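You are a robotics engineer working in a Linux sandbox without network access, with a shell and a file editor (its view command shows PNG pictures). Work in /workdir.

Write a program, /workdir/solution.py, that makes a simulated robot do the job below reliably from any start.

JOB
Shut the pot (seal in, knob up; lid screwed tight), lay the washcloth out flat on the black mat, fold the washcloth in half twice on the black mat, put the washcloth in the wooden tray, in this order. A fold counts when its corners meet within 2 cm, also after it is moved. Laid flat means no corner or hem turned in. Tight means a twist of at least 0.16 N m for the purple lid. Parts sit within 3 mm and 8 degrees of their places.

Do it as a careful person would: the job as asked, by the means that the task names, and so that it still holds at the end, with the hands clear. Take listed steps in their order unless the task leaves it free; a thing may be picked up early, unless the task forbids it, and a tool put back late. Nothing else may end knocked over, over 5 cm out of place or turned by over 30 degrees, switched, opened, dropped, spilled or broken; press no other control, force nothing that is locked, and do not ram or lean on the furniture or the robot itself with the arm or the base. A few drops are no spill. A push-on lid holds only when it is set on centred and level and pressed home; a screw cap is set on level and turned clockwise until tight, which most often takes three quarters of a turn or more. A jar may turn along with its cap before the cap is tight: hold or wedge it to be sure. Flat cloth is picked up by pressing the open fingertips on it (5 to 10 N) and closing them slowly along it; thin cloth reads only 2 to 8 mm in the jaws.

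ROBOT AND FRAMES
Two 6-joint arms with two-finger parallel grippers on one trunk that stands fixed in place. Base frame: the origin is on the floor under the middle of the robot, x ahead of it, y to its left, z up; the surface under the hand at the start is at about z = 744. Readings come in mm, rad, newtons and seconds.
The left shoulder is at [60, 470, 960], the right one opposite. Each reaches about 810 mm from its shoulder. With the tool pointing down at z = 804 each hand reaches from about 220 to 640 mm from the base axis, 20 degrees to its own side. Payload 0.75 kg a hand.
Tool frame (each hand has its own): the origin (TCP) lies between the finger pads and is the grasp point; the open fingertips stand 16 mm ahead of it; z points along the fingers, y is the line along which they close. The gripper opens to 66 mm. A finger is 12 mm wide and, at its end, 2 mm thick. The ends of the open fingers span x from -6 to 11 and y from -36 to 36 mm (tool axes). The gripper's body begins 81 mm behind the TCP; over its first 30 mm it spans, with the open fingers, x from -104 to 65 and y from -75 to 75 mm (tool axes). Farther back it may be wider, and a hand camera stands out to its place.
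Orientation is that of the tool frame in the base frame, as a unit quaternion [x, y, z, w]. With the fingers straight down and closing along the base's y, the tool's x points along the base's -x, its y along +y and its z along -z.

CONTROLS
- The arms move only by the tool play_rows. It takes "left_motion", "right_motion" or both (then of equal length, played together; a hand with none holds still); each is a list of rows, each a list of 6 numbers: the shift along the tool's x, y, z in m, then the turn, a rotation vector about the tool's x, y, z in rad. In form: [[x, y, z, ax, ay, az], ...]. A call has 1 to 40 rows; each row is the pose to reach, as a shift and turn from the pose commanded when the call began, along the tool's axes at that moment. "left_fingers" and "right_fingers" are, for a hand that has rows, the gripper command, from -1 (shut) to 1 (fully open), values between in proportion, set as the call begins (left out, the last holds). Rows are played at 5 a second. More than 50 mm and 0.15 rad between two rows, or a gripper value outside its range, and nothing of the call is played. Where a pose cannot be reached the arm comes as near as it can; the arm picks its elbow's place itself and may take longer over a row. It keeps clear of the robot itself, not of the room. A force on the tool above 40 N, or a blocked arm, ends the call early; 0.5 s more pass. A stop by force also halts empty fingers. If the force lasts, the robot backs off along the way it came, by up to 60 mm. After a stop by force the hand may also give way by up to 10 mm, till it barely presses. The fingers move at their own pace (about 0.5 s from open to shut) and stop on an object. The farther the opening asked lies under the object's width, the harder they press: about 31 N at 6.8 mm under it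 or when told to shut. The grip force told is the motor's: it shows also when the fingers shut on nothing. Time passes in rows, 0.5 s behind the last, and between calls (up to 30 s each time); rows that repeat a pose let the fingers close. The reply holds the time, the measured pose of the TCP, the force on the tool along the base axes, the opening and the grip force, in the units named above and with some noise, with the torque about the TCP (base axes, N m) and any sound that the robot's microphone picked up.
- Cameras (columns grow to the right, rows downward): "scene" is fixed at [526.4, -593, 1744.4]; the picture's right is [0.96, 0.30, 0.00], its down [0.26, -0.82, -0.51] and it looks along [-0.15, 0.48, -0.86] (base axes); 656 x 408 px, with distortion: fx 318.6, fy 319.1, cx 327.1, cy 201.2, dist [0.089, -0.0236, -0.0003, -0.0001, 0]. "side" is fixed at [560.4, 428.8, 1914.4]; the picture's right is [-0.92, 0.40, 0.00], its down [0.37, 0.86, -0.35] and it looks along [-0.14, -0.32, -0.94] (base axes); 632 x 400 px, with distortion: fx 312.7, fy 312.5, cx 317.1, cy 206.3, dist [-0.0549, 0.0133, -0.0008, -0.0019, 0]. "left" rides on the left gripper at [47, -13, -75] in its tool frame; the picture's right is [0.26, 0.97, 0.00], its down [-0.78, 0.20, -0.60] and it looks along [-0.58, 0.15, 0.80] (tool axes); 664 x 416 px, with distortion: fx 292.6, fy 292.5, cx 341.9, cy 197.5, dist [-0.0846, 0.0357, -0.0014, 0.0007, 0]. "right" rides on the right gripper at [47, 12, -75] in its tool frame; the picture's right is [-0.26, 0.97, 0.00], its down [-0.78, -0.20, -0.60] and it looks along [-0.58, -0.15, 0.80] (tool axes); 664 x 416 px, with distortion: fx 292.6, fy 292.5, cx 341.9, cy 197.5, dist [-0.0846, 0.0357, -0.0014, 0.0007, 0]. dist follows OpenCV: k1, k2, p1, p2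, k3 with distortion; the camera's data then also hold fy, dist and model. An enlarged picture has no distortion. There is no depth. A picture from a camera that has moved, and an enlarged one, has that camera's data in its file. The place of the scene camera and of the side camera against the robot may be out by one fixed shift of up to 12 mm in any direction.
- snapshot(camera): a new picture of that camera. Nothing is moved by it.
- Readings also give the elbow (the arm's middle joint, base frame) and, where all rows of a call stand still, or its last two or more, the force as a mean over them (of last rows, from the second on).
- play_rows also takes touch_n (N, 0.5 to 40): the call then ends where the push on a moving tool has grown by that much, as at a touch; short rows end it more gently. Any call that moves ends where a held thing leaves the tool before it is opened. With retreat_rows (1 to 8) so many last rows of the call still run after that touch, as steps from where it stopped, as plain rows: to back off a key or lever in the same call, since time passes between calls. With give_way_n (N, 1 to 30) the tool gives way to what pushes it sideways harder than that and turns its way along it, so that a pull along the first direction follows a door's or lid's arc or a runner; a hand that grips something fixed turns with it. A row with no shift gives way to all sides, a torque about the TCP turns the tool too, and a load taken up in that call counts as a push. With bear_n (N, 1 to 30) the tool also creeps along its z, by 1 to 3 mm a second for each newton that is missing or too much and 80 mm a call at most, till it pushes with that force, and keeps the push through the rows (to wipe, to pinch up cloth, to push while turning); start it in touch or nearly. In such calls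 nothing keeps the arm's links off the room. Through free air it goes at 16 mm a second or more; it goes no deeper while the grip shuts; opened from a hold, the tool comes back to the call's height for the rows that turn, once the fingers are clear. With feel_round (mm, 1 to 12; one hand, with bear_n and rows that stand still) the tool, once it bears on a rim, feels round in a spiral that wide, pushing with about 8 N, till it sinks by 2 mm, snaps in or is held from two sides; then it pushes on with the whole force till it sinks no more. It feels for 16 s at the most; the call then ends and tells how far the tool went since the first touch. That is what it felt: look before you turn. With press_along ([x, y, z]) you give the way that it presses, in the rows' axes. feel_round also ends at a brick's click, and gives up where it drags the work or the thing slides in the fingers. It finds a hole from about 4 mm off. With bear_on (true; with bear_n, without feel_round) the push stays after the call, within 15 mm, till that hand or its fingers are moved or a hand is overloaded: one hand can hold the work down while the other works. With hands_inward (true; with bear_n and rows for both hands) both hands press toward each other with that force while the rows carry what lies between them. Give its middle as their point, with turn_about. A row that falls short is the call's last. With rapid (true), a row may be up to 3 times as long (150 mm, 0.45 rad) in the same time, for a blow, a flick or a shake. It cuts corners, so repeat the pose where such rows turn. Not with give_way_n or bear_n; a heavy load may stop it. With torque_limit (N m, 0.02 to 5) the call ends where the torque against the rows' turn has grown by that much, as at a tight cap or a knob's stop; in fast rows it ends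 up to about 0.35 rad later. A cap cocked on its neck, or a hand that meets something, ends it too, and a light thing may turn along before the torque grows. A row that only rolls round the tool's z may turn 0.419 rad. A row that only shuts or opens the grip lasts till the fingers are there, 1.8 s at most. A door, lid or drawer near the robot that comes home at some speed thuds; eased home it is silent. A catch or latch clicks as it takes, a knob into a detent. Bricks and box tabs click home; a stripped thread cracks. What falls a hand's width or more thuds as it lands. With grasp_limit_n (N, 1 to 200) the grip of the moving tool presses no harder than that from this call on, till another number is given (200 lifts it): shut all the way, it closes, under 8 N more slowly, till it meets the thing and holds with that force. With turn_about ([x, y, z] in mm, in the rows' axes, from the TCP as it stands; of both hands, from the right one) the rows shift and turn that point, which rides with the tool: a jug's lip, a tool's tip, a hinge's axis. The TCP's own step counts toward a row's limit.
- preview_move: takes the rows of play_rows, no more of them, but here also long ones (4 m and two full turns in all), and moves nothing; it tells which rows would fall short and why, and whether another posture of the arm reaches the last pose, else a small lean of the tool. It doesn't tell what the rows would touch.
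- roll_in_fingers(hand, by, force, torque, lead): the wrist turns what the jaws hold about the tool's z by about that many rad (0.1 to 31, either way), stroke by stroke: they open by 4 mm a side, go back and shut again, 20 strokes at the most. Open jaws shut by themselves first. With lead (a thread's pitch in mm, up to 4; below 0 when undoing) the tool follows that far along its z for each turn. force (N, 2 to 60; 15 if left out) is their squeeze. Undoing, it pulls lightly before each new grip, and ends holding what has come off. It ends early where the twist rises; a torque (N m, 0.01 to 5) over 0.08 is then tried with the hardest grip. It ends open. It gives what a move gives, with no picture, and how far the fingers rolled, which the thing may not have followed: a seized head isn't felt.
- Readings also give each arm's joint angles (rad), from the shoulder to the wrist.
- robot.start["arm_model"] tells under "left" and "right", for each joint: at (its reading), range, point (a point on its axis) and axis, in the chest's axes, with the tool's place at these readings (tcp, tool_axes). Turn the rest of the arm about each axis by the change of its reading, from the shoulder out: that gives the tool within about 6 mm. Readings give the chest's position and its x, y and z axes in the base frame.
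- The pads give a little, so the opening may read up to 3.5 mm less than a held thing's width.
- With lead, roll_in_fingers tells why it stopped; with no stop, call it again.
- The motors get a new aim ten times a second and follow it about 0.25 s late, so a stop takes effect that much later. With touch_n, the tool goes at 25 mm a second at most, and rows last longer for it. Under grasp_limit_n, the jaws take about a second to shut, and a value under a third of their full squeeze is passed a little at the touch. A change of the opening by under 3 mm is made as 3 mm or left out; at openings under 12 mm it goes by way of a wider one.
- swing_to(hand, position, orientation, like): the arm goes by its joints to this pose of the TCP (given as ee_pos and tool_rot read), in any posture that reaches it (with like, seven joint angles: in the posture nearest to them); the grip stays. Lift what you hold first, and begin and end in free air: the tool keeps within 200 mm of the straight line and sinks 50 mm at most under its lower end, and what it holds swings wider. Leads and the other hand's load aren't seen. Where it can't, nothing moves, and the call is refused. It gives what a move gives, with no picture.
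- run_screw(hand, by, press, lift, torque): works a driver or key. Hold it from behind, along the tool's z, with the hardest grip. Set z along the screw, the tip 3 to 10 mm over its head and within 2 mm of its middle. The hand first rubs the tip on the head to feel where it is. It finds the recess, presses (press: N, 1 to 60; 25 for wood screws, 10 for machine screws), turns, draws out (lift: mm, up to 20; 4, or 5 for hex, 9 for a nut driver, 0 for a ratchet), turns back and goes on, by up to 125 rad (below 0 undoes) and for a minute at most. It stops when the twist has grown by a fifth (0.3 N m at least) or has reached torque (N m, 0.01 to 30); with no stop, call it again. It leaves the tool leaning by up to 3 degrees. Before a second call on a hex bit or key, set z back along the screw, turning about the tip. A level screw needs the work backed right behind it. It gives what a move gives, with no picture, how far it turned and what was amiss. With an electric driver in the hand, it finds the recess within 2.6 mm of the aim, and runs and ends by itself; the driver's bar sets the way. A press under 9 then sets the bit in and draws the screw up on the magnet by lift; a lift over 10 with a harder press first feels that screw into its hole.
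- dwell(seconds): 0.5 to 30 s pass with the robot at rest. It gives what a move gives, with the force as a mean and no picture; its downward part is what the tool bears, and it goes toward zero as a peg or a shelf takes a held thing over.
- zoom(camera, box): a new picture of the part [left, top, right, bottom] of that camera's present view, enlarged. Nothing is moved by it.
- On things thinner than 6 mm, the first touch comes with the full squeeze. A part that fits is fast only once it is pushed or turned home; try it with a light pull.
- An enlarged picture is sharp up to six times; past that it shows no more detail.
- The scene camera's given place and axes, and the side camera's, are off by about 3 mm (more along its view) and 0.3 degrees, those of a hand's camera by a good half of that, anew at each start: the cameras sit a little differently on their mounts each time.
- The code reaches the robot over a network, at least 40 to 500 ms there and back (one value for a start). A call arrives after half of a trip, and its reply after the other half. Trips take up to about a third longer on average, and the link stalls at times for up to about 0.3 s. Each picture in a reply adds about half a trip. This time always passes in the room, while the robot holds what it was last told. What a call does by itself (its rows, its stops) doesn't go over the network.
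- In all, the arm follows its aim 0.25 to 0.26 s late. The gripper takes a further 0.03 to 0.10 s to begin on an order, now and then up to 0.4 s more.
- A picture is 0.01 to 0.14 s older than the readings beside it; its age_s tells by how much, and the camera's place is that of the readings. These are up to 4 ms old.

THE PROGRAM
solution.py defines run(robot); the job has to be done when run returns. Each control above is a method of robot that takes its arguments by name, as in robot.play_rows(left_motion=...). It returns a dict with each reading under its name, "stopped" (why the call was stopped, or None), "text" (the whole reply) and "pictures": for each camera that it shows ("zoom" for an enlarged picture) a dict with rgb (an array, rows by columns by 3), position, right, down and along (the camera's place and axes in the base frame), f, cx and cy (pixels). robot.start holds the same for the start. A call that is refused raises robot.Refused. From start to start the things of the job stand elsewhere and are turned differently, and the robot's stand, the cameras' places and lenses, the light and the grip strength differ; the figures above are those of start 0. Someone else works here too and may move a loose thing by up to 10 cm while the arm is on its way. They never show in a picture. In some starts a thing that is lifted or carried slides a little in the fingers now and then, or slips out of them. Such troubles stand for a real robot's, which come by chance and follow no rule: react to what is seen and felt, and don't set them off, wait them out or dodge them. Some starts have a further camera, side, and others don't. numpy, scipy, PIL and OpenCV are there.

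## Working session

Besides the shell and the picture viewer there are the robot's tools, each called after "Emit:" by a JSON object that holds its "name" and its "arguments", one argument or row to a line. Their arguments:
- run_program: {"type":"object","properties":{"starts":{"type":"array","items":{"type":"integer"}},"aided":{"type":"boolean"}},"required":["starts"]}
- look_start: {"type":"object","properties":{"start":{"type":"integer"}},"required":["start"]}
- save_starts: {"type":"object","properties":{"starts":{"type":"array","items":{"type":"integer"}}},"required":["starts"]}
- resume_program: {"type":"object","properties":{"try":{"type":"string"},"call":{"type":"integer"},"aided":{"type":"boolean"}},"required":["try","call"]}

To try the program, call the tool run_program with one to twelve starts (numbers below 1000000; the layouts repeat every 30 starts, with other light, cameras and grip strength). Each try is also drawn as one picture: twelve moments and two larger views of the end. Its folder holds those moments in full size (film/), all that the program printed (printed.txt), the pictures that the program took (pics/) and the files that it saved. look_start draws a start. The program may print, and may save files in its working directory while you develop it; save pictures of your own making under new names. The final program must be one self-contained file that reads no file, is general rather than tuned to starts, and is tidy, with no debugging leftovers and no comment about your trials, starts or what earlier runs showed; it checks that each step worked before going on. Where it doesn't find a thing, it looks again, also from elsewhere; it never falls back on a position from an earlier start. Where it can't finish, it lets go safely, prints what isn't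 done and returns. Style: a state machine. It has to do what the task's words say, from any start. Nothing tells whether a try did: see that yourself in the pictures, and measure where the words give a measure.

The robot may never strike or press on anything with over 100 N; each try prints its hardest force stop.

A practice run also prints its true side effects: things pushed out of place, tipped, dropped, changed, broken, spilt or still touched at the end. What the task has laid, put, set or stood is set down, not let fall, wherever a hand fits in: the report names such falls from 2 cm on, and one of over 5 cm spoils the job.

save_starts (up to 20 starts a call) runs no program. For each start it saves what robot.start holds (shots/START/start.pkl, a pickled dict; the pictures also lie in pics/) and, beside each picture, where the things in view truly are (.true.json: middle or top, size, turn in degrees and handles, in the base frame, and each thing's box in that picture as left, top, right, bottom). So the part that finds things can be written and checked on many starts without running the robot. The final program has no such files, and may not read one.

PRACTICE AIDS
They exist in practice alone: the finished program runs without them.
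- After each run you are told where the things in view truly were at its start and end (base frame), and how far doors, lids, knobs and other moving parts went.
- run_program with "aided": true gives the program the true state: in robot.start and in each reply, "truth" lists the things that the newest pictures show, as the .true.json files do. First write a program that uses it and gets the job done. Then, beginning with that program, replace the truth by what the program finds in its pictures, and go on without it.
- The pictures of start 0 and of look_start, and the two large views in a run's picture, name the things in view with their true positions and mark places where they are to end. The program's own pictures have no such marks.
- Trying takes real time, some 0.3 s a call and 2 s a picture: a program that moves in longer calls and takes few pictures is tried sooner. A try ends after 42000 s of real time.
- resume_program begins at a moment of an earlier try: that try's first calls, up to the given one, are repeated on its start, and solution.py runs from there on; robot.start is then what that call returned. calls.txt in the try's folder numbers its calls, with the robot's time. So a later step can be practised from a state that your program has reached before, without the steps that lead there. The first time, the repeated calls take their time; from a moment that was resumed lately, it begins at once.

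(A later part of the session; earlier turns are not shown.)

```bash
cd /workdir && cat src/70_hand.py src/90_main.py
```

```text
def stance(nip, z, yaw, lean=(0.0, 0.0)):
    """Where a hand's nip is, over the mat; which way its camera looks; which way, and how far, its fingers point out."""
    return np.r_[nip[:2], z, yaw, lean]


def stance_pose(at, nip):
    axes = tool_axes(at[3], length(at[4:]), bearing(at[4:]))
    return Pose(at[:3] + MAT_Z * UP - axes @ nip, axes)


class Pinch:
    """A planned pinch. A scoop has one fingertip on the cloth and the other beside its edge, which it slips under."""

    PRESS = 6.0

    def __init__(self, landing, opening, inward, draw=(0.0, 0.0)):
        """The hand draws on its fingertips before it shuts them."""
        self.stance, self.opening, self.inward = landing, opening, inward
        self.draw = at_height(draw, 0.0)
        self.nip = lowest_nip(landing[4:] @ heading(landing[3]))

    @property
    def pose(self):
        return stance_pose(self.stance, self.nip)


class Hand:
    """An arm that pinches and carries cloth, led by stances."""

    # The inner fingertip lands this far inside the hem: any deeper, and the hem is pinched double and stays creased.
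    SCOOP_DEPTH, SCOOP_MARGIN, SCOOP_DRAW = 19.0, 6.5, 7.0
    TIP_DEPTH, FULL_DEPTH = 17.0, 24.5
    # Between fingertips any closer together, the cloth is too stiff to buckle.
    RIDGE_OPENING = 44.0

    def __init__(self, arm):
        self.arm = arm
        self.stance = None
        self.pinch = None
        self.nip = lowest_nip(0.0)

    @property
    def place(self):
        pose = self.arm.pose
        return pose.p + pose.R @ self.nip

    @property
    def holds(self):
        return self.pinch is not None and self.arm.opening > 0.3

    def pose(self, at):
        """The stance's pose, leaning out or back and at last drawn in as reach demands."""
        outward = heading(self.arm.azimuth(at))
        for drawn in np.arange(0, 200, 8):
            for lean in sorted(np.arange(-0.6, 1.55 - at[4:] @ outward, 0.03), key=abs):
                pose = stance_pose(at + np.r_[-drawn * outward, 0, 0, lean * outward], self.nip)
                if self.arm.reaches(pose, self.arm.STRETCH - 5):
                    return pose
        raise Trouble(f"the {self.arm.name} hand cannot carry the cloth there")

    def level_stance(self, place, z, yaws, freedom, pitch=0.0, roll=np.zeros(2)):
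        """The stance with both fingertips level at place but for roll, near this pitch and one of these yaws.

        None if it is out of reach."""
        choices = []
        for yaw in yaws:
            yaw = self.arm.azimuth(place) + wrap(yaw - self.arm.azimuth(place))
            for change in np.arange(-freedom, freedom + 0.01, 0.1):
                for tilt in sorted(np.arange(-0.6, 0.9, 0.05), key=lambda tilt: abs(tilt - pitch - 0.01)):
                    side = across(heading(yaw + change))
                    choice = stance(place, z, yaw + change, tilt * heading(yaw + change) + (roll @ side) * side)
                    if self.arm.reaches(stance_pose(choice, lowest_nip(tilt)), self.arm.STRETCH + 15):
                        cost = tilt ** 2 + 2 * change ** 2 + 0.02 * abs(yaw - self.arm.azimuth(place))
                        choices.append((cost, len(choices), choice))
                        break
        return min(choices)[2] if choices else None

    def plan_scoop(self, spot, floor, ways=(-1, 1), depth=SCOOP_DEPTH, layers=1, pitch=0.0, margin=SCOOP_MARGIN):
        """Shuts across this spot of the cloth's outline, with the outer fingertip rolled down to the floor.

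        On a fold the inner fingertip is kept where it landed, or it would drag the top layer along."""
        opening, inward, thickness = depth + margin, spot.inward, layers * CLOTH_THICKNESS
        middle = spot.place + (depth - opening / 2) * inward
        yaws = [bearing(inward) + way * np.pi / 2 for way in ways]
        landing = self.level_stance(middle, floor + 0.5 + thickness / 2, yaws, 0.4, pitch, thickness / opening * inward)
        if landing is None:
            return None
        inner = across(heading(landing[3]))
        inner *= np.sign(inner @ inward)
        return Pinch(landing, opening, inward, (self.SCOOP_DRAW if layers <= 1 else opening / 2) * inner)

    def plan_ridge(self, spot, depth, z, way, pitch=0.0):
        """Shuts along the rim, so that the cloth rises in a ridge. way is 1 with the camera looking inwards, else -1."""
        landing = self.level_stance(spot.place + depth * spot.inward, z, [bearing(way * spot.inward)], 0.1, pitch)
        return None if landing is None else Pinch(landing, self.RIDGE_OPENING, spot.inward)


class Hem:
    """A hem that both hands hold by its scooped corners.

    Its axis is the bearing from the right hand to the left. A hand's flip tells how far the cloth has swung
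    over under it: SAME_FACE as it was scooped, HANGING, or TURNED_OVER."""

    SAME_FACE, HANGING, TURNED_OVER = -1.0, 0.0, 1.0

    def __init__(self, corners, ways):
        """ways: for each hand, which way this hem ran from its corner when that was scooped."""
        self.width = CLOTH_SIDE
        self.sides, self.yaws, self.twists = {}, {}, {}
        for hand, way in ways.items():
            corner, pinch = corners[hand], hand.pinch
            side = self.sides[hand] = np.sign(across(way) @ corner.inward)
            self.width -= max((pinch.stance[:2] - corner.place) @ way, 8.0)
            self.yaws[hand] = pinch.stance[3] - bearing(pinch.inward) + side * np.pi / 2
            self.twists[hand] = side * np.clip(np.arcsin(np.clip(way @ pinch.inward, -1, 1)), 0.0, 1.1)

    def stances(self, middle, z, axis, flips=HANGING):
        found = {}
        for hand, twist in self.twists.items():
            hanging = wrap(self.yaws[hand] + axis + (hand.arm.side + 1) * np.pi / 2)
            flip = flips[hand] if isinstance(flips, dict) else flips
            found[hand] = stance(middle + hand.arm.side * self.width / 2 * heading(axis), z, hanging + flip * twist)
        return found

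    def trailing(self):
        """The flips with which the cloth lies to the right of the axis."""
        return {hand: self.SAME_FACE if side == hand.arm.side else self.TURNED_OVER
                for hand, side in self.sides.items()}


class Hands:
    """What both hands do with cloth."""

    GRIP, LOOSE = 30.0, 26.0

    def __init__(self, rig):
        self.rig = rig
        self.left, self.right = self.both = Hand(rig.left), Hand(rig.right)

    def hover(self, pinches):
        """Brings each open hand over the place of its pinch, a little back so that its camera sees that."""
        if None in pinches.values():
            raise Trouble("the cloth is out of reach")
        paths = {}
        for hand, pinch in pinches.items():
            goal = pinch.pose
            above = within_reach(hand.arm, goal.shifted(at_height(-20 * heading(pinch.stance[3]), 10.0) - 62 * goal.R[:, 2]))
            paths[hand.arm] = [halfway(hand.arm, hand.arm.pose, above), above]
        if self.rig.move(paths, openings={arm: FULL_OPENING for arm in paths}, rest=2):
            raise Trouble("the hand did not get to the cloth")

    def land(self, pinches):
        """Presses the open fingertips down for each hand's pinch, all at once."""
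        if None in pinches.values():
            raise Trouble("the cloth is out of reach")
        approach, landing = {}, {}
        for hand, pinch in pinches.items():
            arm, goal = hand.arm, pinch.pose
            pressed = arm.pushing(goal, -pinch.PRESS * UP)
            approach[arm] = [goal.shifted(10 * UP - 22 * goal.R[:, 2]), arm.pushing(goal, 12 * UP), arm.pushing(goal, 5 * UP)]
            landing[arm] = [arm.pushing(goal, 2 * UP), goal, pressed, pressed.shifted(pinch.draw)]
        if (self.rig.move(approach, openings={hand.arm: pinch.opening for hand, pinch in pinches.items()}, rest=1)
                or self.rig.move(landing, speed=30, rest=1, touching=True)):
            raise Trouble("the hand did not get to the cloth")

    def pinch(self, pinches):
        """Lands the fingertips and shuts them."""
        self.land(pinches)
        for hand, pinch in pinches.items():
            hand.pinch, hand.nip = pinch, pinch.nip
            log("  landed", hand.arm.name, pinch.stance[:3], "off", hand.place - pinch.stance[:3] - MAT_Z * UP, "yaw", np.degrees(pinch.stance[3]), "lean", np.degrees(pinch.stance[4:]), "roll", np.degrees(hand.arm.pose.R[:2, 2] @ pinch.inward), hand.arm.force)  # DEV
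        self.rig.shut([hand.arm for hand in pinches], self.GRIP)
        for hand, pinch in pinches.items():
            hand.stance = np.r_[hand.place - MAT_Z * UP, pinch.stance[3:]]
            log("  shut", hand.arm.name, hand.arm.opening, "moved", hand.stance[:3] - pinch.stance[:3], "roll", np.degrees(hand.arm.pose.R[:2, 2] @ pinch.inward), hand.arm.force)  # DEV
        peek(self.rig, [hand.arm for hand in pinches])  # DEV

    def carry(self, stops, speed=150.0, rest=1):
        """Leads the hands, in step, through the stops; each stop gives their stances."""
        hands = list(stops[0])
        goals = {hand.arm: [] for hand in hands}
        for stop in stops:
            changes = np.array([stop[hand] - hand.stance for hand in hands])
            steps = int(max(np.abs(changes[:, :3]).max() / 60, np.abs(changes[:, 3:]).max() / 0.4)) + 1
            for hand in hands:
                goals[hand.arm] += [hand.pose(s) for s in np.linspace(hand.stance, stop[hand], steps + 1)[1:]]
                hand.stance = stop[hand]
        stopped = self.rig.move(goals, speed=speed, rest=rest, openings=dict.fromkeys(goals, 0), grasp_limit_n=200)
        for hand in hands: log("  carried", hand.arm.name, hand.arm.opening, hand.place - MAT_Z * UP, "off", hand.place - hand.stance[:3] - MAT_Z * UP, "yaw", np.degrees(hand.stance[3]), "tilt", np.degrees(tilt_of(hand.arm.pose.R)))  # DEV
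        if stopped or not all(hand.holds for hand in hands):
            raise Trouble("the cloth slipped or the hand was stopped")

    def raised(self, hands, z):
        return {hand: np.r_[hand.stance[:2], z, hand.stance[3:]] for hand in hands}

    def release(self, hands, opening=32.0):
        """Opens the fingers and lifts them off the cloth."""
        arms = [hand.arm for hand in hands]
        self.rig.still(arms, 2, {arm: opening for arm in arms})
        for hand in hands:
            hand.pinch = None
        self.rig.move({arm: within_reach(arm, arm.pose.shifted(60 * UP)) for arm in arms}, speed=80)

    def lay_corners(self, hands, outward, z):
        """Lets the scooped corners go and brushes each over at this height, across the fingers and outwards."""
        self.rig.still([hand.arm for hand in hands], 2, {hand.arm: self.LOOSE for hand in hands})
        paths = {}
        for hand in hands:
            hand.pinch = None
            way = across(heading(hand.stance[3]))
            way *= np.sign(way @ outward)
            low = z + abs(hand.arm.pose.R[2, 1]) * self.LOOSE / 2
            paths[hand.arm] = [hand.pose(np.r_[hand.stance[:2] + distance * way, height, hand.stance[3:]])
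                               for distance, height in ((4, low), (20, low), (24, low + 60))]
        self.rig.move(paths, speed=70)

    def slip_under(self, hand, holder, end, width):
        """Takes both layers at the open corner of a folded end, whose other corner the holder has scooped.

        A fingertip only rides over a lower layer that lies flat. So the holder raises the hem, and the leaning hand
        puts one finger under it and follows it to the corner. end has its origin at the holder's corner."""
        def under(along, depth, opening, z=2.0):
            return stance(end.place([along, -depth - opening / 2 * np.cos(F['roll'])]),
                          z + (opening / 2 + 2) * np.sin(F['roll']), end.yaw, -F['roll'] * end.axes[1])

        arm, opening, last = hand.arm, F['w'], width - F['al']
        hand.nip = lowest_nip(0.0)
        self.carry([{holder: stance(holder.stance, F['rz'], holder.stance[3], [F['hl'], F['hp']] @ end.axes)}], 80)
        entry = [hand.pose(under(along, depth, opening, z)) for along, depth, z in ((F['ex'] + 40, -30, 50), (F['ex'], -15, 8), (F['ex'], -8, 2))]
        holder.stance = self.raised([holder], 20)[holder]
        if (self.rig.move({arm: entry}, speed=120, rest=1, openings={arm: opening})
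                or self.rig.move({arm: hand.pose(under(F['ex'], F['dep'], opening))}, speed=40, rest=1)
                or self.rig.move({arm: hand.pose(under(last, F['dep'], opening)), holder.arm: holder.pose(holder.stance)}, speed=50, rest=1)):
            raise Trouble("the finger did not get under the cloth")
        for share in (2 / 3, 1 / 3):
            hand.stance = under(last, F['dep'], share * opening)
            self.rig.move({arm: hand.pose(hand.stance)}, openings={arm: share * opening}, rest=1)
        self.rig.shut([arm], self.GRIP)
        hand.pinch = Pinch(hand.stance, opening, -end.axes[1])
        log("  shut", arm.name, arm.opening, "off", hand.place - MAT_Z * UP - hand.stance[:3])  # DEV
        peek(self.rig, [arm])  # DEV

    def slip_out(self, hand, outward):
        """Opens the leaning hand a little and draws its lower finger out from under the hem."""
        self.rig.still([hand.arm], 2, {hand.arm: F['ro']})
        hand.pinch = None
        self.rig.move({hand.arm: [hand.pose(hand.stance + np.r_[distance * outward, rise, 0, 0, 0])
                                  for distance, rise in ((F['od'], F['oz']), (F['od'] + 10, 60))]}, speed=70)

    def pat(self, hand, place, way):
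        """Presses the cloth flat at place with the shut fingertips."""
        at = hand.level_stance(place, F['iz'], [bearing(way) + side * np.pi / 2 for side in (-1, 1)], 0.4)
        if at is None:
            raise Trouble("the cloth is out of reach")
        arm, goal = hand.arm, stance_pose(at, lowest_nip(at[4:] @ heading(at[3])))
        above = within_reach(arm, goal.shifted(40 * UP))
        self.rig.move({arm: [halfway(arm, arm.pose, above), above, goal.shifted(18 * UP)]}, openings={arm: F['io']}, rest=1)
        self.rig.move({arm: [goal, arm.pushing(goal, -F['ip'] * UP)]}, speed=30, rest=2, touching=True)
        log("  patted", hand.place - MAT_Z * UP, arm.force)  # DEV
        self.rig.move({arm: [goal.shifted(15 * UP), above]}, speed=80)

    def set_down(self, mat):
        """Lowers whatever is still held, and lets go."""
        hands = [hand for hand in self.both if hand.pinch is not None]
        lower = {hand: stance(mat.place(np.clip(mat.local(hand.place), -MAT_HALF, MAT_HALF)), 25, hand.stance[3])
                 for hand in hands if hand.holds and hand.place[2] > MAT_Z + 45}
        if lower:
            self.rig.move({hand.arm: hand.pose(at) for hand, at in lower.items()}, speed=120)
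        if hands:
            self.release(hands)


class Job:
    """The state machine. Each state does one step, checks it and returns the next state."""

    STEPS = ("shut the pot", "lay the washcloth flat", "fold the washcloth twice", "put the washcloth in the tray")
    # For each state: how often it may be entered, and the state to go on with after trouble in it.
    STATES = {
        "survey": (3, "survey"),
        "look_into_pot": (10, "look_into_pot"),
        "insert_seal": (5, "look_into_pot"),
        "press_seal": (4, "look_into_pot"),
        "set_lid_on": (5, "set_lid_on"),
        "turn_lid": (10, "turn_lid"),
        "find_cloth": (20, "find_cloth"),
        "judge_cloth": (40, "find_cloth"),
        "trail": (16, "find_cloth"),
        "stretch": (12, "find_cloth"),
        "lay": (12, "find_cloth"),
        "fold_once": (6, "find_cloth"),
        "fold_twice": (5, "find_cloth"),
        "stow": (4, "find_cloth"),
    }

    def __init__(self, robot):
        self.rig = Rig(robot)
        self.pot = self.cloth = None
        self.entered = dict.fromkeys(self.STATES, 0)
        self.steps_done = 0
        self.lid_turned = 0.0
        self.mends = 0

    def run(self, state="survey"):
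        while state is not None and self.entered[state] < self.STATES[state][0]:
            enter_state(self, state)  # DEV
            self.entered[state] += 1
            try:
                state = getattr(self, state)()
            except Trouble as trouble:
                print(f"{state}: {trouble}")
                note_trouble(self, state, trouble)  # DEV
                self.let_go()
                state = self.STATES[state][1]
        self.let_go()
        park(self.rig)
        left = self.STEPS[self.steps_done:]
        print("Not done: " + "; ".join(left) if left else "Done.")

    def let_go(self):
        """Sets down what the hands hold."""
        try:
            if self.cloth is not None:
                self.cloth.hands.set_down(self.cloth.mat)
            elif self.pot is not None:
                self.pot.put_back()
        except Trouble as trouble:
            print(f"letting go: {trouble}")

    def survey(self):
        rig = self.rig
        mat = find_mat(rig.first["scene"])
        if mat is None:
            park(rig)
            mat = find_mat(rig.look("scene"))
        if mat is None:
            raise Trouble("the mat was not found")
        note_mat(rig, mat)  # DEV
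        if not calibrate_arms(rig, mat):
            raise Trouble("the hands' cameras do not agree on the mat")
        park(rig)
        walls = table_ends([rig.first["scene"], rig.look("scene")], mat) + [5, 22]
        log("walls", walls - mat.centre)  # DEV
        for arm in rig.arms:
            arm.walls = walls
        self.pot = PotWork(rig, mat)
        if PARAMS.get("skip_pot"): return skip_pot(self)  # DEV
        return "look_into_pot"

    def look_into_pot(self):
        empty = self.pot.find_open_pot()
        self.pot.make_room()
        return "insert_seal" if empty else "press_seal"

    def insert_seal(self):
        self.pot.insert_seal()
        return "look_into_pot"

    def press_seal(self):
        self.pot.press_seal()
        return "set_lid_on"

    def set_lid_on(self):
        self.pot.pot = self.pot.hover(POT, self.pot.pot)
        self.pot.set_lid_on()
        return "turn_lid"

    def turn_lid(self):
        turned, resisted = self.pot.turn_lid()
        self.lid_turned += turned
        if not resisted or self.lid_turned < 1.5 * np.pi:
            return "turn_lid"
        self.steps_done = 1
        self.cloth = ClothWork(self.rig, self.pot.mat, self.pot.hover(CAPPED_POT, self.pot.pot))
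        return "find_cloth"

    def find_cloth(self):
        self.steps_done = 1
        self.cloth.look()
        return "judge_cloth"

    def judge_cloth(self):
        """Picks the least that will get the cloth flat; two mends in a row that fail mean starting afresh."""
        cloth = self.cloth
        if cloth.lies_flat:
            self.steps_done = 2
            return "fold_once"
        self.mends += 1
        if self.mends <= 4 and cloth.view.area > 0.6 * CLOTH_SIDE ** 2 and cloth.take_hem():
            return "lay"
        return "trail"

    def trail(self):
        self.mends = 0
        self.cloth.pick_up()
        if self.cloth.trail():
            return "stretch"
        self.let_go()
        return "find_cloth"

    def stretch(self):
        self.cloth.stretch()
        self.cloth.take_neighbour()
        return "lay"

    def lay(self):
        self.cloth.lay()
        return "judge_cloth"

    def fold_once(self):
        self.mends = 0
        self.cloth.fold_once()
        return "fold_twice"

    def fold_twice(self):
        self.cloth.fold_twice()
        self.steps_done = 3
        return "stow"

    def stow(self):
        self.cloth.stow()
        self.cloth.check_stowed()
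        self.steps_done = 4
        return None


def run(robot):
    return dev_run(robot)  # DEV
    Job(robot).run()
```

```bash
cd /workdir && cat src/30_arm.py src/dev.py
```

```text
class Arm:
    """One arm: its geometry, its calibration and the play that friction gives its joints."""

    PLAY = np.array([1.2, 10.5, 6.5, 0.8, 3.2, 2.4]) / 1000
    STIFFNESS = np.array([72, 265, 227, 47, 78, 12]) * 1000.0
    # Joint offsets, sag, shoulder shift, link lengths, and the camera mount's turn and shift.
    SPREAD = np.r_[0.02, 0.015, 0.015, 0.06, 0.06, 0.08, [0.008] * 3, 10, 10, 5, 2.5, 2.5, [0.005] * 3, [1.5] * 3]
    STRETCH = 575.0
    BODY = np.array([[x, y, z] for x, y in ((-104, -35), (-104, 35), (65, -40), (65, 40), (0, -75), (0, 75))
                     for z in (-81, -140)], float)

    def __init__(self, name, start):
        model = start["arm_model"][name]
        points = np.array(model["point"], float)
        self.name = name
        self.side = 1.0 if name == LEFT else -1.0
        self.shoulder = np.array(start["chest position"]) + points[1]
        self.upper, self.fore = length(points[3] - points[1]), length(points[5] - points[3])
        self.hand = length(model["tcp"] - points[5])
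        self.calibration = np.zeros(len(self.SPREAD))
        self.lag = np.zeros(6)
        self.strain = np.zeros(6)
        self.fingers = None
        self.walls = np.full(2, np.inf)
        self.read(start)
        self.mount = self.reading.inverse() @ Picture(start["pictures"][name]).pose

    def read(self, reply):
        rotation = Rotation.from_quat(reply[self.name + "_tool_rot"]).as_matrix()
        self.reading = Pose(reply[self.name + "_ee_pos"], rotation)
        self.opening = reply[self.name + "_opening"]
        self.force = np.array(reply.get(self.name + "_mean force", reply[self.name + "_force"]))
        self.moment = np.array(reply[self.name + "_moment"])

    @property
    def pose(self):
        return self.true_pose(self.reading)

    def wrist(self, pose):
        return pose.p - self.hand * pose.R[:, 2]

    def joints(self, pose):
        """The six joint axes, and a point on each, with the tool at this pose."""
        wrist = self.wrist(pose)
        span = wrist - self.shoulder
        pitch = unit([-span[1], span[0], 0.0])
        distance = min(length(span), self.upper + self.fore - 1)
        bend = np.arccos((self.upper ** 2 + distance ** 2 - self.fore ** 2) / (2 * self.upper * distance))
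        elbow = self.shoulder + self.upper * turn(-bend * pitch) @ unit(span)
        forearm = unit(wrist - elbow)
        axes = np.array([UP, pitch, pitch, forearm, unit(np.cross(forearm, pose.R[:, 2])), pose.R[:, 2]])
        return axes, np.array([self.shoulder, self.shoulder, elbow, wrist, wrist, wrist])

    def jacobian(self, pose):
        axes, points = self.joints(pose)
        return np.hstack([axes, np.cross(axes, pose.p - points)]).T

    def true_pose(self, reading, calibration=None, joints=None):
        x = self.calibration if calibration is None else calibration
        axes, points = joints or self.joints(reading)
        load = (points[3] + reading.p) / 2
        levers = (np.cross(load - points, -UP) * axes).sum(axis=1) / 400
        angles = x[:6] + np.array([0, x[6], x[7], x[8], x[8], 0]) * levers
        p, R = reading.p, reading.R
        for axis, point, angle in zip(axes[::-1], points[::-1], angles[::-1]):
            joint = turn(axis * angle)
            p, R = point + joint @ (p - point), joint @ R
        return Pose(p + x[9:12] + x[12] * unit(points[2] - points[1]) + x[13] * axes[3], R)

    def reading_for(self, pose, rounds=3):
        reading = pose
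        for _ in range(rounds):
            reading = reading @ self.true_pose(reading).inverse() @ pose
        return reading

    def true_mount(self, calibration=None):
        x = self.calibration if calibration is None else calibration
        return self.mount.twisted(x[14:20])

    def place_picture(self, picture):
        """Gives a picture from this hand its calibrated pose."""
        if not hasattr(picture, "reading"):
            picture.reading = picture.pose @ self.mount.inverse()
        picture.tool = self.true_pose(picture.reading)
        picture.pose = picture.tool @ self.true_mount()

    def calibrate(self, pictures, mat, reaches):
        """Fits the calibration to the mat's edges; returns how many edge points agree."""
        joints = [self.joints(picture.reading) for picture in pictures]
        for reach in reaches:
            matches = [mat.match_edge(picture, reach) for picture in pictures]

            def misses(x):
                mount = self.true_mount(x)
                return np.concatenate([match.misses(self.true_pose(match.picture.reading, x, j) @ mount)
                                       for match, j in zip(matches, joints)])

            self.calibration = robust_fit(misses, self.SPREAD, self.calibration, max(1.5, reach / 8), rounds=3)
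            for picture in pictures:
                self.place_picture(picture)
        errors = np.abs(misses(self.calibration))
        log("calibrate", self.name, len(errors), (errors < 1.5).sum(), np.median(errors).round(2), np.degrees(self.calibration[:9]), self.calibration[9:14], np.degrees(self.calibration[14:17]), self.calibration[17:])  # DEV
        return int((errors < 1.5).sum())

    def reaches(self, pose, stretch=STRETCH):
        body = pose.p + self.BODY @ pose.R.T
        if (length(self.wrist(pose) - self.shoulder) > stretch + 40
                or (body[:, :2] > self.walls - 8).any() or body[:, 2].min() < MAT_Z + 15):
            return False
        reading = self.reading_for(pose, 1)
        axes, points = self.joints(reading)
        span = points[3] - self.shoulder
        roll = np.arccos(np.clip(axes[4] @ reading.R[:, 1], -1, 1))
        bend = np.arccos(axes[3] @ axes[5])
        return (length(span) < stretch and length(span[:2]) > 120
                and points[2, 2] - self.shoulder[2] > 0.185 * self.upper
                and 0.3 < bend < 2.05 and roll < 2.8 and axes[4] @ axes[1] > 0.3)

    def balls(self):
        """Centres and radii of balls that fill the arm as it stands."""
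        pose = self.pose
        points = self.joints(pose)[1]
        chain = [(points[1], 70), (points[2], 65), (points[3], 60), (pose.p - 120 * pose.R[:, 2], 105),
                 (pose.p - 45 * pose.R[:, 2], 55), (pose.tip, 8 + self.opening / 2)]
        return [(a + (b - a) * t, r + (s - r) * t)
                for (a, r), (b, s) in zip(chain, chain[1:]) for t in np.linspace(0, 1, 8)]

    def azimuth(self, point):
        return bearing(np.asarray(point)[:2] - self.shoulder[:2])

    def roll(self, pose):
        """The hand's yaw, were it not leaning, from the arm's own heading."""
        upright = turn(tilt_of(pose.R) * unit(np.cross(pose.R[:, 2], -UP))) @ pose.R
        return wrap(bearing(-upright[:, 0]) - self.azimuth(pose.p))

    def pushing(self, pose, force):
        """The pose to aim at for the soft joints to push with this force at the fingertips of pose."""
        jacobian = self.jacobian(pose)
        torques = jacobian.T @ np.r_[np.cross(pose.tip - pose.p, force), force]
        return pose.twisted(jacobian @ (torques / self.STIFFNESS))

    @property
    def aim(self):
        """Where the hand would be if it touched nothing."""
        return self.true_pose(self.reading.twisted(self.strain))

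    @property
    def command(self):
        """What the motors were last told, as a reading."""
        free = self.reading.twisted(self.strain)
        return free.twisted(self.jacobian(free) @ self.lag)

    def rows(self, poses):
        """Rows that lead through these poses, with each joint's play taken up, and the play that is left."""
        previous, command = self.reading.twisted(self.strain), self.command
        lag, rows = self.lag, [np.zeros(6)]
        for pose in poses:
            reading = self.reading_for(pose)
            jacobian = self.jacobian(reading)
            change = np.linalg.lstsq(jacobian, previous.twist_to(reading), rcond=None)[0]
            lag = np.clip(lag + change * self.PLAY / 0.0006, -self.PLAY, self.PLAY)
            row = command.inverse() @ reading.twisted(jacobian @ lag)
            spin = rotation_vector(row.R)
            spin += 2 * np.pi * unit(spin) * np.round((rows[-1][3:] - spin) @ unit(spin) / (2 * np.pi))
            step = np.r_[row.p / 1000, spin] - rows[-1]
            rows.append(rows[-1] + step / max(1, length(step[:3]) / 0.049, length(step[3:]) / 0.147))
            previous = reading
        return np.round(rows[1:], 5).tolist(), lag


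class Rig:
    """The robot: calibrated moves and pictures."""

    def __init__(self, robot):
        self.robot = robot
        self.left, self.right = Arm(LEFT, robot.start), Arm(RIGHT, robot.start)
        self.arms = (self.left, self.right)
        self.first = {name: Picture(data) for name, data in robot.start["pictures"].items()}
        self.fixed = {name: picture.pose for name, picture in self.first.items() if name not in (LEFT, RIGHT)}
        self.reply = robot.start

    def other(self, arm):
        return self.right if arm is self.left else self.left

    def call(self, control, **arguments):
        try:
            self.reply = getattr(self.robot, control)(**arguments)
        except self.robot.Refused as refusal:
            raise Trouble(f"{control} was refused: {refusal}") from refusal
        note_reply(control, arguments, self.reply)  # DEV
        if LEFT + "_ee_pos" in self.reply:
            for arm in self.arms:
                arm.read(self.reply)
        return self.reply

    def play(self, paths, openings=None, touching=False, **options):
        """Plays a pose a row for each arm in paths; returns why it stopped early, if it did."""
        count = max(len(path) for path in paths.values())
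        for first in range(0, count, 40):
            arguments, lags, ends = dict(options), {}, {}
            for arm, path in paths.items():
                poses = (path + path[-1:] * (count - len(path)))[first:first + 40]
                arguments[arm.name + "_motion"], lags[arm] = arm.rows(poses)
                ends[arm] = arm.reading_for(poses[-1])
                if openings and arm in openings:
                    arguments[arm.name + "_fingers"] = float(np.clip(2 * openings[arm] / FULL_OPENING - 1, -1, 1))
            reply = self.call("play_rows", **arguments)
            stopped = reply["stopped"] or next((key for key in reply if "out of reach" in key), None)
            for arm in paths:
                note_lag(arm, lags[arm], ends[arm], paths[arm], touching or stopped)  # DEV
                if not stopped:
                    arm.lag, arm.strain = lags[arm], touching * arm.reading.twist_to(ends[arm])
                elif "row's line" in stopped:
                    arm.lag = lags[arm]
                else:
                    arm.lag, arm.strain = np.zeros(6), np.zeros(6)
            if stopped:
                return stopped
        return None

    def move(self, goals, speed=170.0, rest=0, **options):
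        """Leads each arm in straight legs through its goal or list of goals, all in step."""
        legs = {arm: [arm.aim] + (goal if isinstance(goal, list) else [goal]) for arm, goal in goals.items()}
        count = max(len(stops) for stops in legs.values())
        paths = {arm: [] for arm in goals}
        for k in range(1, count):
            starts = {arm: stops[min(k - 1, len(stops) - 1)] for arm, stops in legs.items()}
            twists = {arm: starts[arm].twist_to(stops[min(k, len(stops) - 1)]) for arm, stops in legs.items()}
            rows = max(max(length(t[3:]) / (speed / 5), length(t[:3]) / 0.12) for t in twists.values())
            rows = max(1, int(np.ceil(rows)))
            for arm in goals:
                paths[arm] += [starts[arm].twisted(twists[arm] * i / rows) for i in range(1, rows + 1)]
        return self.play({arm: path + path[-1:] * rest for arm, path in paths.items()}, **options)

    def settle(self, arm, pose, tolerance=1.2, **options):
        """Moves the hand to pose and corrects what it falls short by."""
        for _ in range(3):
            stopped = self.move({arm: pose}, rest=2, **options)
            log("   settle", arm.pose.twist_to(pose)[3:], np.degrees(arm.pose.twist_to(pose)[:3]))  # DEV
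            if stopped or length(arm.pose.p - pose.p) < tolerance:
                break
        return stopped

    def press(self, arm, pose, force):
        """Presses down on what the hand meets at pose, till about that force is read."""
        asked = 0.4 * force
        for _ in range(6):
            stopped = self.move({arm: arm.pushing(pose, -asked * UP)}, speed=40, rest=2, touching=True)
            log("   press", asked, arm.force, pose.twist_to(arm.pose)[3:])  # DEV
            if stopped or force - arm.force[2] < 2.0:
                break
            asked += 0.55 * (force - arm.force[2])
        return stopped

    def ease(self, arms):
        """Takes the push off without moving the hands."""
        motions = {}
        for arm in arms:
            row = arm.command.inverse() @ arm.reading
            whole = np.r_[row.p / 1000, rotation_vector(row.R)]
            motions[arm.name + "_motion"] = [(whole * share).tolist() for share in (0.25, 0.5, 0.75, 1.0)]
            arm.lag, arm.strain = np.zeros(6), np.zeros(6)
        self.call("play_rows", **motions)

    def shut(self, arms, force=200, rows=3):
        """Shuts the fingers where they stand."""
        aims = {arm: arm.reading.twisted(arm.strain) for arm in arms}
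        self.still(arms, rows, {arm: 0 for arm in arms}, grasp_limit_n=force)
        for arm in arms:
            arm.strain = arm.reading.twist_to(aims[arm])

    def still(self, arms, rows=1, openings=None, **options):
        """Rows that stand still, to work the fingers or to bear on something."""
        for arm in arms:
            options[arm.name + "_motion"] = [[0.0] * 6] * rows
            if openings and arm in openings:
                options[arm.name + "_fingers"] = float(np.clip(2 * openings[arm] / FULL_OPENING - 1, -1, 1))
        return self.call("play_rows", **options)["stopped"]

    def look(self, camera, box=None):
        """A picture, enlarged if a box is given, with its calibrated pose."""
        if box is None:
            data = self.call("snapshot", camera=camera)["pictures"][camera]
        else:
            data = self.call("zoom", camera=camera, box=[int(round(v)) for v in box])["pictures"]["zoom"]
        picture = Picture(data, self.first[camera].table_colour)
        if camera in self.fixed:
            picture.pose = self.fixed[camera]
        else:
            getattr(self, camera).place_picture(picture)
        self.mark_hidden(camera, picture)
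        note_picture(camera, picture)  # DEV
        return picture

    def mark_hidden(self, camera, picture):
        """Marks the pixels in which the robot itself shows."""
        picture.hidden = np.zeros(picture.rgb.shape[:2], np.float32)
        for arm in self.arms:
            if arm.name != camera:
                for centre, radius in arm.balls():
                    depth = (centre - picture.pose.p) @ picture.pose.R[:, 2]
                    if depth > radius:
                        pixel = picture.project(centre).astype(int).tolist()
                        cv2.circle(picture.hidden, pixel, int(picture.focal[0] * radius / depth), 1.0, -1)
            elif arm.fingers is not None and arm.opening > FULL_OPENING / 2:
                pixels = np.indices(picture.size).T
                whole = self.first[camera].project(picture.pose.p + picture.rays(pixels), picture.pose)
                picture.hidden = np.fmax(picture.hidden, picture.sample(whole, arm.fingers))

    def look_at(self, camera, points):
        """The part of a camera's view that holds these points, enlarged."""
        first = self.first[camera]
        if camera in self.fixed:
            pose = self.fixed[camera]
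        else:
            pose = getattr(self, camera).pose @ getattr(self, camera).true_mount()
        pixels = np.clip(first.project(points, pose), 0, first.size)
        low, high = pixels.min(axis=0), pixels.max(axis=0)
        if (high - low).min() < 12:
            return self.look(camera)
        return self.look(camera, np.r_[low, high])


import pickle, time, io, traceback  # DEV
np.set_printoptions(precision=1, suppress=True, linewidth=220)  # DEV
_DEV = dict(calls=0, t=0.0, truth={}, f=None, quiet=False, t0=time.time())  # DEV
TRUTH = _DEV['truth']  # DEV
def log(*a):  # DEV
    if _DEV['quiet']: print(*a); return  # DEV
    if _DEV['f'] is None: _DEV['f'] = open('log.txt', 'w')  # DEV
    a = [round(float(x), 2) if isinstance(x, (float, np.floating)) else x for x in a]  # DEV
    print('[%d %.0fs]' % (_DEV['calls'], _DEV['t']), *a, file=_DEV['f'], flush=True)  # DEV
def note_reply(control, args, r):  # DEV
    _DEV['reply'] = r; _DEV['calls'] += 1; _DEV['t'] = r.get('time', _DEV['t'])  # DEV
    for t in r.get('truth') or []: TRUTH[t['name']] = t  # DEV
    if r.get('stopped'): log('   stopped:', r['stopped'])  # DEV
    extra = {k: v for k, v in r.items() if not (k in ('stopped', 'text', 'time', 'truth', 'pictures', 'taken', 'arm_model', 'stops so far') or k.startswith(('left_', 'right_', 'chest')) or 'joints allow' in k or 'of its own' in k)}  # DEV
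    if extra: log('   told:', extra)  # DEV
def note_picture(camera, p):  # DEV
    d = {k: v for k, v in vars(p).items() if k not in ('rgb', 'colour', 'hidden')}  # DEV
    d = {k: (v.p, v.R) if isinstance(v, Pose) else v for k, v in d.items()}  # DEV
    p.number = _DEV['calls']  # DEV
    _DEV.setdefault('pics', {})[_DEV['calls']] = dict(d, camera=camera, truth=dict(TRUTH), rgb=cv2.imencode('.png', p.rgb)[1] if _DEV.get('keep') else None, hidden=cv2.imencode('.png', (p.hidden > .5).astype(np.uint8))[1] if _DEV.get('keep') else None)  # DEV
def keep(name, value):  # DEV
    pickle.dump(value, open(name + '.pkl', 'wb'))  # DEV
def dump(name, rgb):  # DEV
    if not _DEV['quiet']: cv2.imwrite('d%03d_%s.jpg' % (_DEV['calls'], name), np.nan_to_num(rgb).astype(np.uint8)[..., ::-1])  # DEV
def finish_dev():  # DEV
    keep('pics', _DEV.get('pics', {})); keep('lags', _DEV.get('lags', [])); log('real seconds', time.time() - _DEV['t0'])  # DEV
def checkpoint(name, thing):  # DEV
    import copyreg  # DEV
    class P(pickle.Pickler):  # DEV
        def persistent_id(self, o):  # DEV
            if o is _DEV.get('robot'): return 'robot'  # DEV
            if isinstance(o, type) and globals().get(o.__name__) is o and o.__module__ == Pose.__module__: return o.__name__  # DEV
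    P(open('ck_%s.pkl' % name, 'wb')).dump((thing, _DEV['calls'], dict(TRUTH))); log('checkpoint', name)  # DEV
def restore(path):  # DEV
    class U(pickle.Unpickler):  # DEV
        def persistent_load(self, i): return _DEV.get('robot') if i == 'robot' else globals()[i]  # DEV
    thing, _DEV['calls'], t = U(open(path, 'rb')).load(); TRUTH.update(t)  # DEV
    return thing  # DEV
def dump_view(v, pictures, seen, z):  # DEV
    plan = v.plan; ims = [np.nan_to_num(plan.draw(p, z, p.rgb.astype(np.float32))) * (0.4 + 0.6 * s[..., None]) for p, s in zip(pictures, seen)]  # DEV
    ims = [np.ascontiguousarray(i.astype(np.uint8)) for i in ims]  # DEV
    if v.found:  # DEV
        for im in ims:  # DEV
            cv2.polylines(im, [plan.cell(v.outline).round().astype(np.int32)], True, (255, 0, 0), 1)  # DEV
            for c in v.corners + v.true_corners:  # DEV
                q = plan.cell(c.place).astype(int).tolist(); cv2.circle(im, q, 4, (0, 255, 0) if c.score > .45 else (255, 0, 255), 1)  # DEV
                cv2.putText(im, '%.1f' % c.score, (q[0] + 5, q[1]), 0, .35, (255, 255, 255))  # DEV
        x = plan.cell(v.outline); a = np.maximum(x.min(0).astype(int) - 30, 0); b = x.max(0).astype(int) + 30  # DEV
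        ims = [i[a[1]:b[1], a[0]:b[0]] for i in ims]  # DEV
        log('view area %.2f' % (v.area / 90000), [(c.place.round().astype(int).tolist(), int(np.degrees(c.angle)), round(float(c.score), 1), c.hems) for c in v.true_corners])  # DEV
    v.image = np.hstack(ims); dump('view', v.image)  # DEV
def dump_round(part, picture, foot):  # DEV
    im = picture.rgb.copy()  # DEV
    for r, h in part.circles:  # DEV
        for q in picture.project(foot + r * part.RING + h * UP)[::2]: cv2.circle(im, tuple(q.round().astype(int).tolist()), 1, (0, 255, 0), -1)  # DEV
    _DEV['round'] = im; dump(part.name.replace(' ', '_'), im)  # DEV
def note_lag(arm, lag, end, path, bad):  # DEV
    e = np.linalg.lstsq(arm.jacobian(arm.reading), arm.reading.twist_to(end), rcond=None)[0]  # DEV
    _DEV.setdefault('lags', []).append(dict(n=_DEV['calls'], arm=arm.name, old=arm.lag, new=lag, e=e, rows=len(path), rest=sum(p is path[-1] for p in path) - 1, bad=bool(bad) or bool(arm.strain.any()), p=arm.reading.p, q=_DEV['reply'].get(arm.name + '_joint angles')))  # DEV
PARAMS = {}; F = dict(lax=0, dz=-12, stop=0, sa=16, sp=0.0, hp=0.75, hl=0.3, rz=62, ex=55, roll=0.55, w=52, dep=12, al=25, l1=0.65, l2=0.8, od=25, oz=4, cd=17, cm=8, pre=5, bias=2.5, sd=16, sl=1.3, phi=0.25, D=105, turn=150, zt=160, back=5, out=9, zend=13, zb=11, ro=14, sz=12, so=24, iron=0, io=0, ip=4, ia=10, iz=5)  # DEV
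class Halt(Exception): pass  # DEV
def true_corners(rig): return np.array(TRUTH['washcloth']['own_corners']) + rig.off  # DEV
def note_mat(rig, mat): rig.off = np.r_[mat.centre - TRUTH['black mat']['top'][:2], 0] if 'black mat' in TRUTH else np.zeros(3); log('mat', mat.centre, np.degrees(mat.yaw), 'off', rig.off)  # DEV
def corner_error(rig, p):  # DEV
    if 'washcloth' not in TRUTH: return None  # DEV
    d = p - true_corners(rig)[:, :2]; return d[np.argmin(np.linalg.norm(d, axis=1))]  # DEV
def hang_truth(rig, tip):  # DEV
    if 'washcloth' in TRUTH: c = true_corners(rig); return 'true', round(tip[2] - c[:, 2].min()), 'held at', np.sort(np.linalg.norm(c - tip, axis=1)).round()  # DEV
def log_cloth(rig, look=False):  # DEV
    if 'washcloth' not in TRUTH: return  # DEV
    if look: show_hands(rig, 'end', 90)  # DEV
    c = true_corners(rig); t = TRUTH['washcloth']; d = np.linalg.norm(c[:, None] - c, axis=2)  # DEV
    line = ('cloth', (c - [0, 0, MAT_Z]).round(0).astype(int).tolist(), 'open', t['lies_open'], 'top', t['top_z'] - MAT_Z, 'pairs %.0f all %.0f' % (min(max(d[0, 1], d[2, 3]), max(d[0, 3], d[1, 2])), d.max()))  # DEV
    if line != _DEV.get('line'): log(*line)  # DEV
    _DEV['line'] = line  # DEV
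def show_hands(rig, name, half):  # DEV
    if not PARAMS.get('peek'): return  # DEV
    box = np.array([a.pose.tip + [x * half, y * half * .5, z] for a in rig.arms for x in (-1, 1) for y in (-1, 1) for z in (MAT_Z - a.pose.tip[2], 0)])  # DEV
    dump(name, rig.look_at('scene', box).rgb)  # DEV
def peek(rig, arms):  # DEV
    if not PARAMS.get('peek'): return  # DEV
    ims = []  # DEV
    for a in arms:  # DEV
        box = np.array([a.pose.tip + a.pose.R @ [x * 20, y * 32, 0] for x in (-1, 1) for y in (-1, 1)]); ims.append(cv2.resize(rig.look_at(a.name, box).rgb, (332, 208)))  # DEV
    dump('peek', np.hstack(ims)); log_cloth(rig)  # DEV
def rel(rig, what):  # DEV
    if 'washcloth' not in TRUTH or not PARAMS.get('peek'): return  # DEV
    rig.look('scene', [300, 180, 360, 220]); c = true_corners(rig) - [0, 0, MAT_Z]  # DEV
    if not hasattr(rig, 'order') or what == 'flat':  # DEV
        if what != 'flat': return  # DEV
        m = c.mean(0); rig.order = [int(np.argmax((c - m)[:, :2] @ d)) for d in ([1, -1], [-1, -1], [-1, 1], [1, 1])]  # DEV
    c = c[rig.order]; r = lambda v: str(v.round().astype(int).tolist()).replace(' ', ''); d = np.linalg.norm(c[:, None] - c, axis=2)  # DEV
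    if what == 'flat' or d[0, 1] < 80: log('REL', what, *(rig.order if what == 'flat' else ()), 'BR', r(c[0]), 'TR-BR', r(c[1] - c[0]), 'BL', r(c[3]), 'TL-BL', r(c[2] - c[3]), *(('BL-BR', r(c[3] - c[0]), 'ALL %.1f' % d.max(), 'xy %.1f' % np.linalg.norm(c[:, None, :2] - c[:, :2], axis=2).max()) if d.max() < 100 else ()))  # DEV
def shots(rig, name, places, half=45):  # DEV
    if not PARAMS.get('peek'): return  # DEV
    boxes = [np.array([[p[0] + a * half, p[1] + b * half, z] for a in (-1, 1) for b in (-1, 1) for z in (744, 770)]) for p in places]  # DEV
    dump(name, np.hstack([cv2.resize(rig.look_at('scene', box).rgb[:, 120:540], (250, 247)) for box in boxes]))  # DEV
def enter_state(job, state):  # DEV
    log('STATE', state, job.entered[state] + 1)  # DEV
    if state in ('look_into_pot', 'press_seal', 'set_lid_on', 'turn_lid') or (state == 'find_cloth' and not job.entered[state]):  # DEV
        for n in ('body butter pot', 'white seal', 'purple lid'):  # DEV
            if n in TRUTH: t = TRUTH[n]; log('  T', n[-4:], t.get('centre'), 'yaw', t.get('yaw'), 'tilt', t.get('tilt'), t.get('foot_top_z'))  # DEV
    if state in PARAMS.get('halt_at', ()) and _DEV.get('begun') or _DEV['t'] - _DEV['t_first'] > PARAMS.get('halt_time', 1e9): raise Halt(state)  # DEV
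    _DEV['begun'] = True  # DEV
    if PARAMS.get('checkpoints') and state not in ('survey', 'look_into_pot', 'press_seal'): ck(job, state)  # DEV
def ck(job, state):  # DEV
    r = job.rig.call('dwell', seconds=0.5); name = '%03d_%s' % (_DEV['calls'], state); checkpoint(name, (job, state))  # DEV
    open('ck.idx', 'a').write(repr((name, r['time'], list(r['left_ee_pos']) + list(r['right_ee_pos']))) + '\n')  # DEV
def note_trouble(job, state, trouble):  # DEV
    log('TROUBLE', state, trouble)  # DEV
    if PARAMS.get('peek'): dump('trouble', job.rig.look('scene').rgb); log_cloth(job.rig)  # DEV
    if state in PARAMS.get('halt_trouble', ()): raise Halt(state)  # DEV
def skip_pot(job):  # DEV
    job.cloth = ClothWork(job.rig, job.pot.mat, np.array(TRUTH['body butter pot']['centre']) + job.rig.off); return 'find_cloth'  # DEV
def variant():  # DEV
    import glob, os  # DEV
    Q = eval(open('/workdir/queue.txt').read())  # DEV
    n = len(set(os.path.basename(d)[:3] for d in glob.glob('/workdir/runs/*') if os.path.basename(d)[:3] >= Q[0] and os.path.exists(d + '/log.txt') and os.path.realpath(d) != os.path.realpath('.')))  # DEV
    log('VAR', n, Q[1 + n]); return Q[1 + n]  # DEV
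def dev_run(robot):  # DEV
    import glob, os  # DEV
    _DEV['robot'] = robot; _DEV['keep'] = PARAMS.get('keep', True); s = robot.start; _DEV['t_first'] = s.get('time', 0)  # DEV
    try:  # DEV
        if s.get('time', 0) < 1:  # DEV
            note_reply('start', {}, s); _DEV['calls'] = 0; job, state = Job(robot), 'survey'  # DEV
        else:  # DEV
            here = np.r_[s['left_ee_pos'], s['right_ee_pos']]  # DEV
            found = [(abs(t - s['time']) + np.abs(here - p).max(), os.path.dirname(f) + '/ck_%s.pkl' % n) for f in glob.glob('/workdir/runs/*/ck.idx') for n, t, p in map(eval, open(f))]  # DEV
            job, state = restore(min(found)[1]); _DEV['t'] = s['time']; log('resumed', min(found))  # DEV
        if job.cloth is not None: job.cloth.misses = 0  # DEV
        if PARAMS.get('queue'): PARAMS.update(variant())  # DEV
        for k, v in PARAMS.items():  # DEV
            if k in globals().get('F', ()): F[k] = v  # DEV
            if '.' in k: setattr(globals()[k.split('.')[0]], k.split('.')[1], v)  # DEV
        if 'experiment' in globals(): return experiment(job)  # DEV
        job.run(PARAMS.get('state', state)); log('END steps', job.steps_done)  # DEV
    except Halt as h: log('HALT', h)  # DEV
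    except Exception: log(traceback.format_exc()); print('EXC')  # DEV
    finally: finish_dev()  # DEV
```

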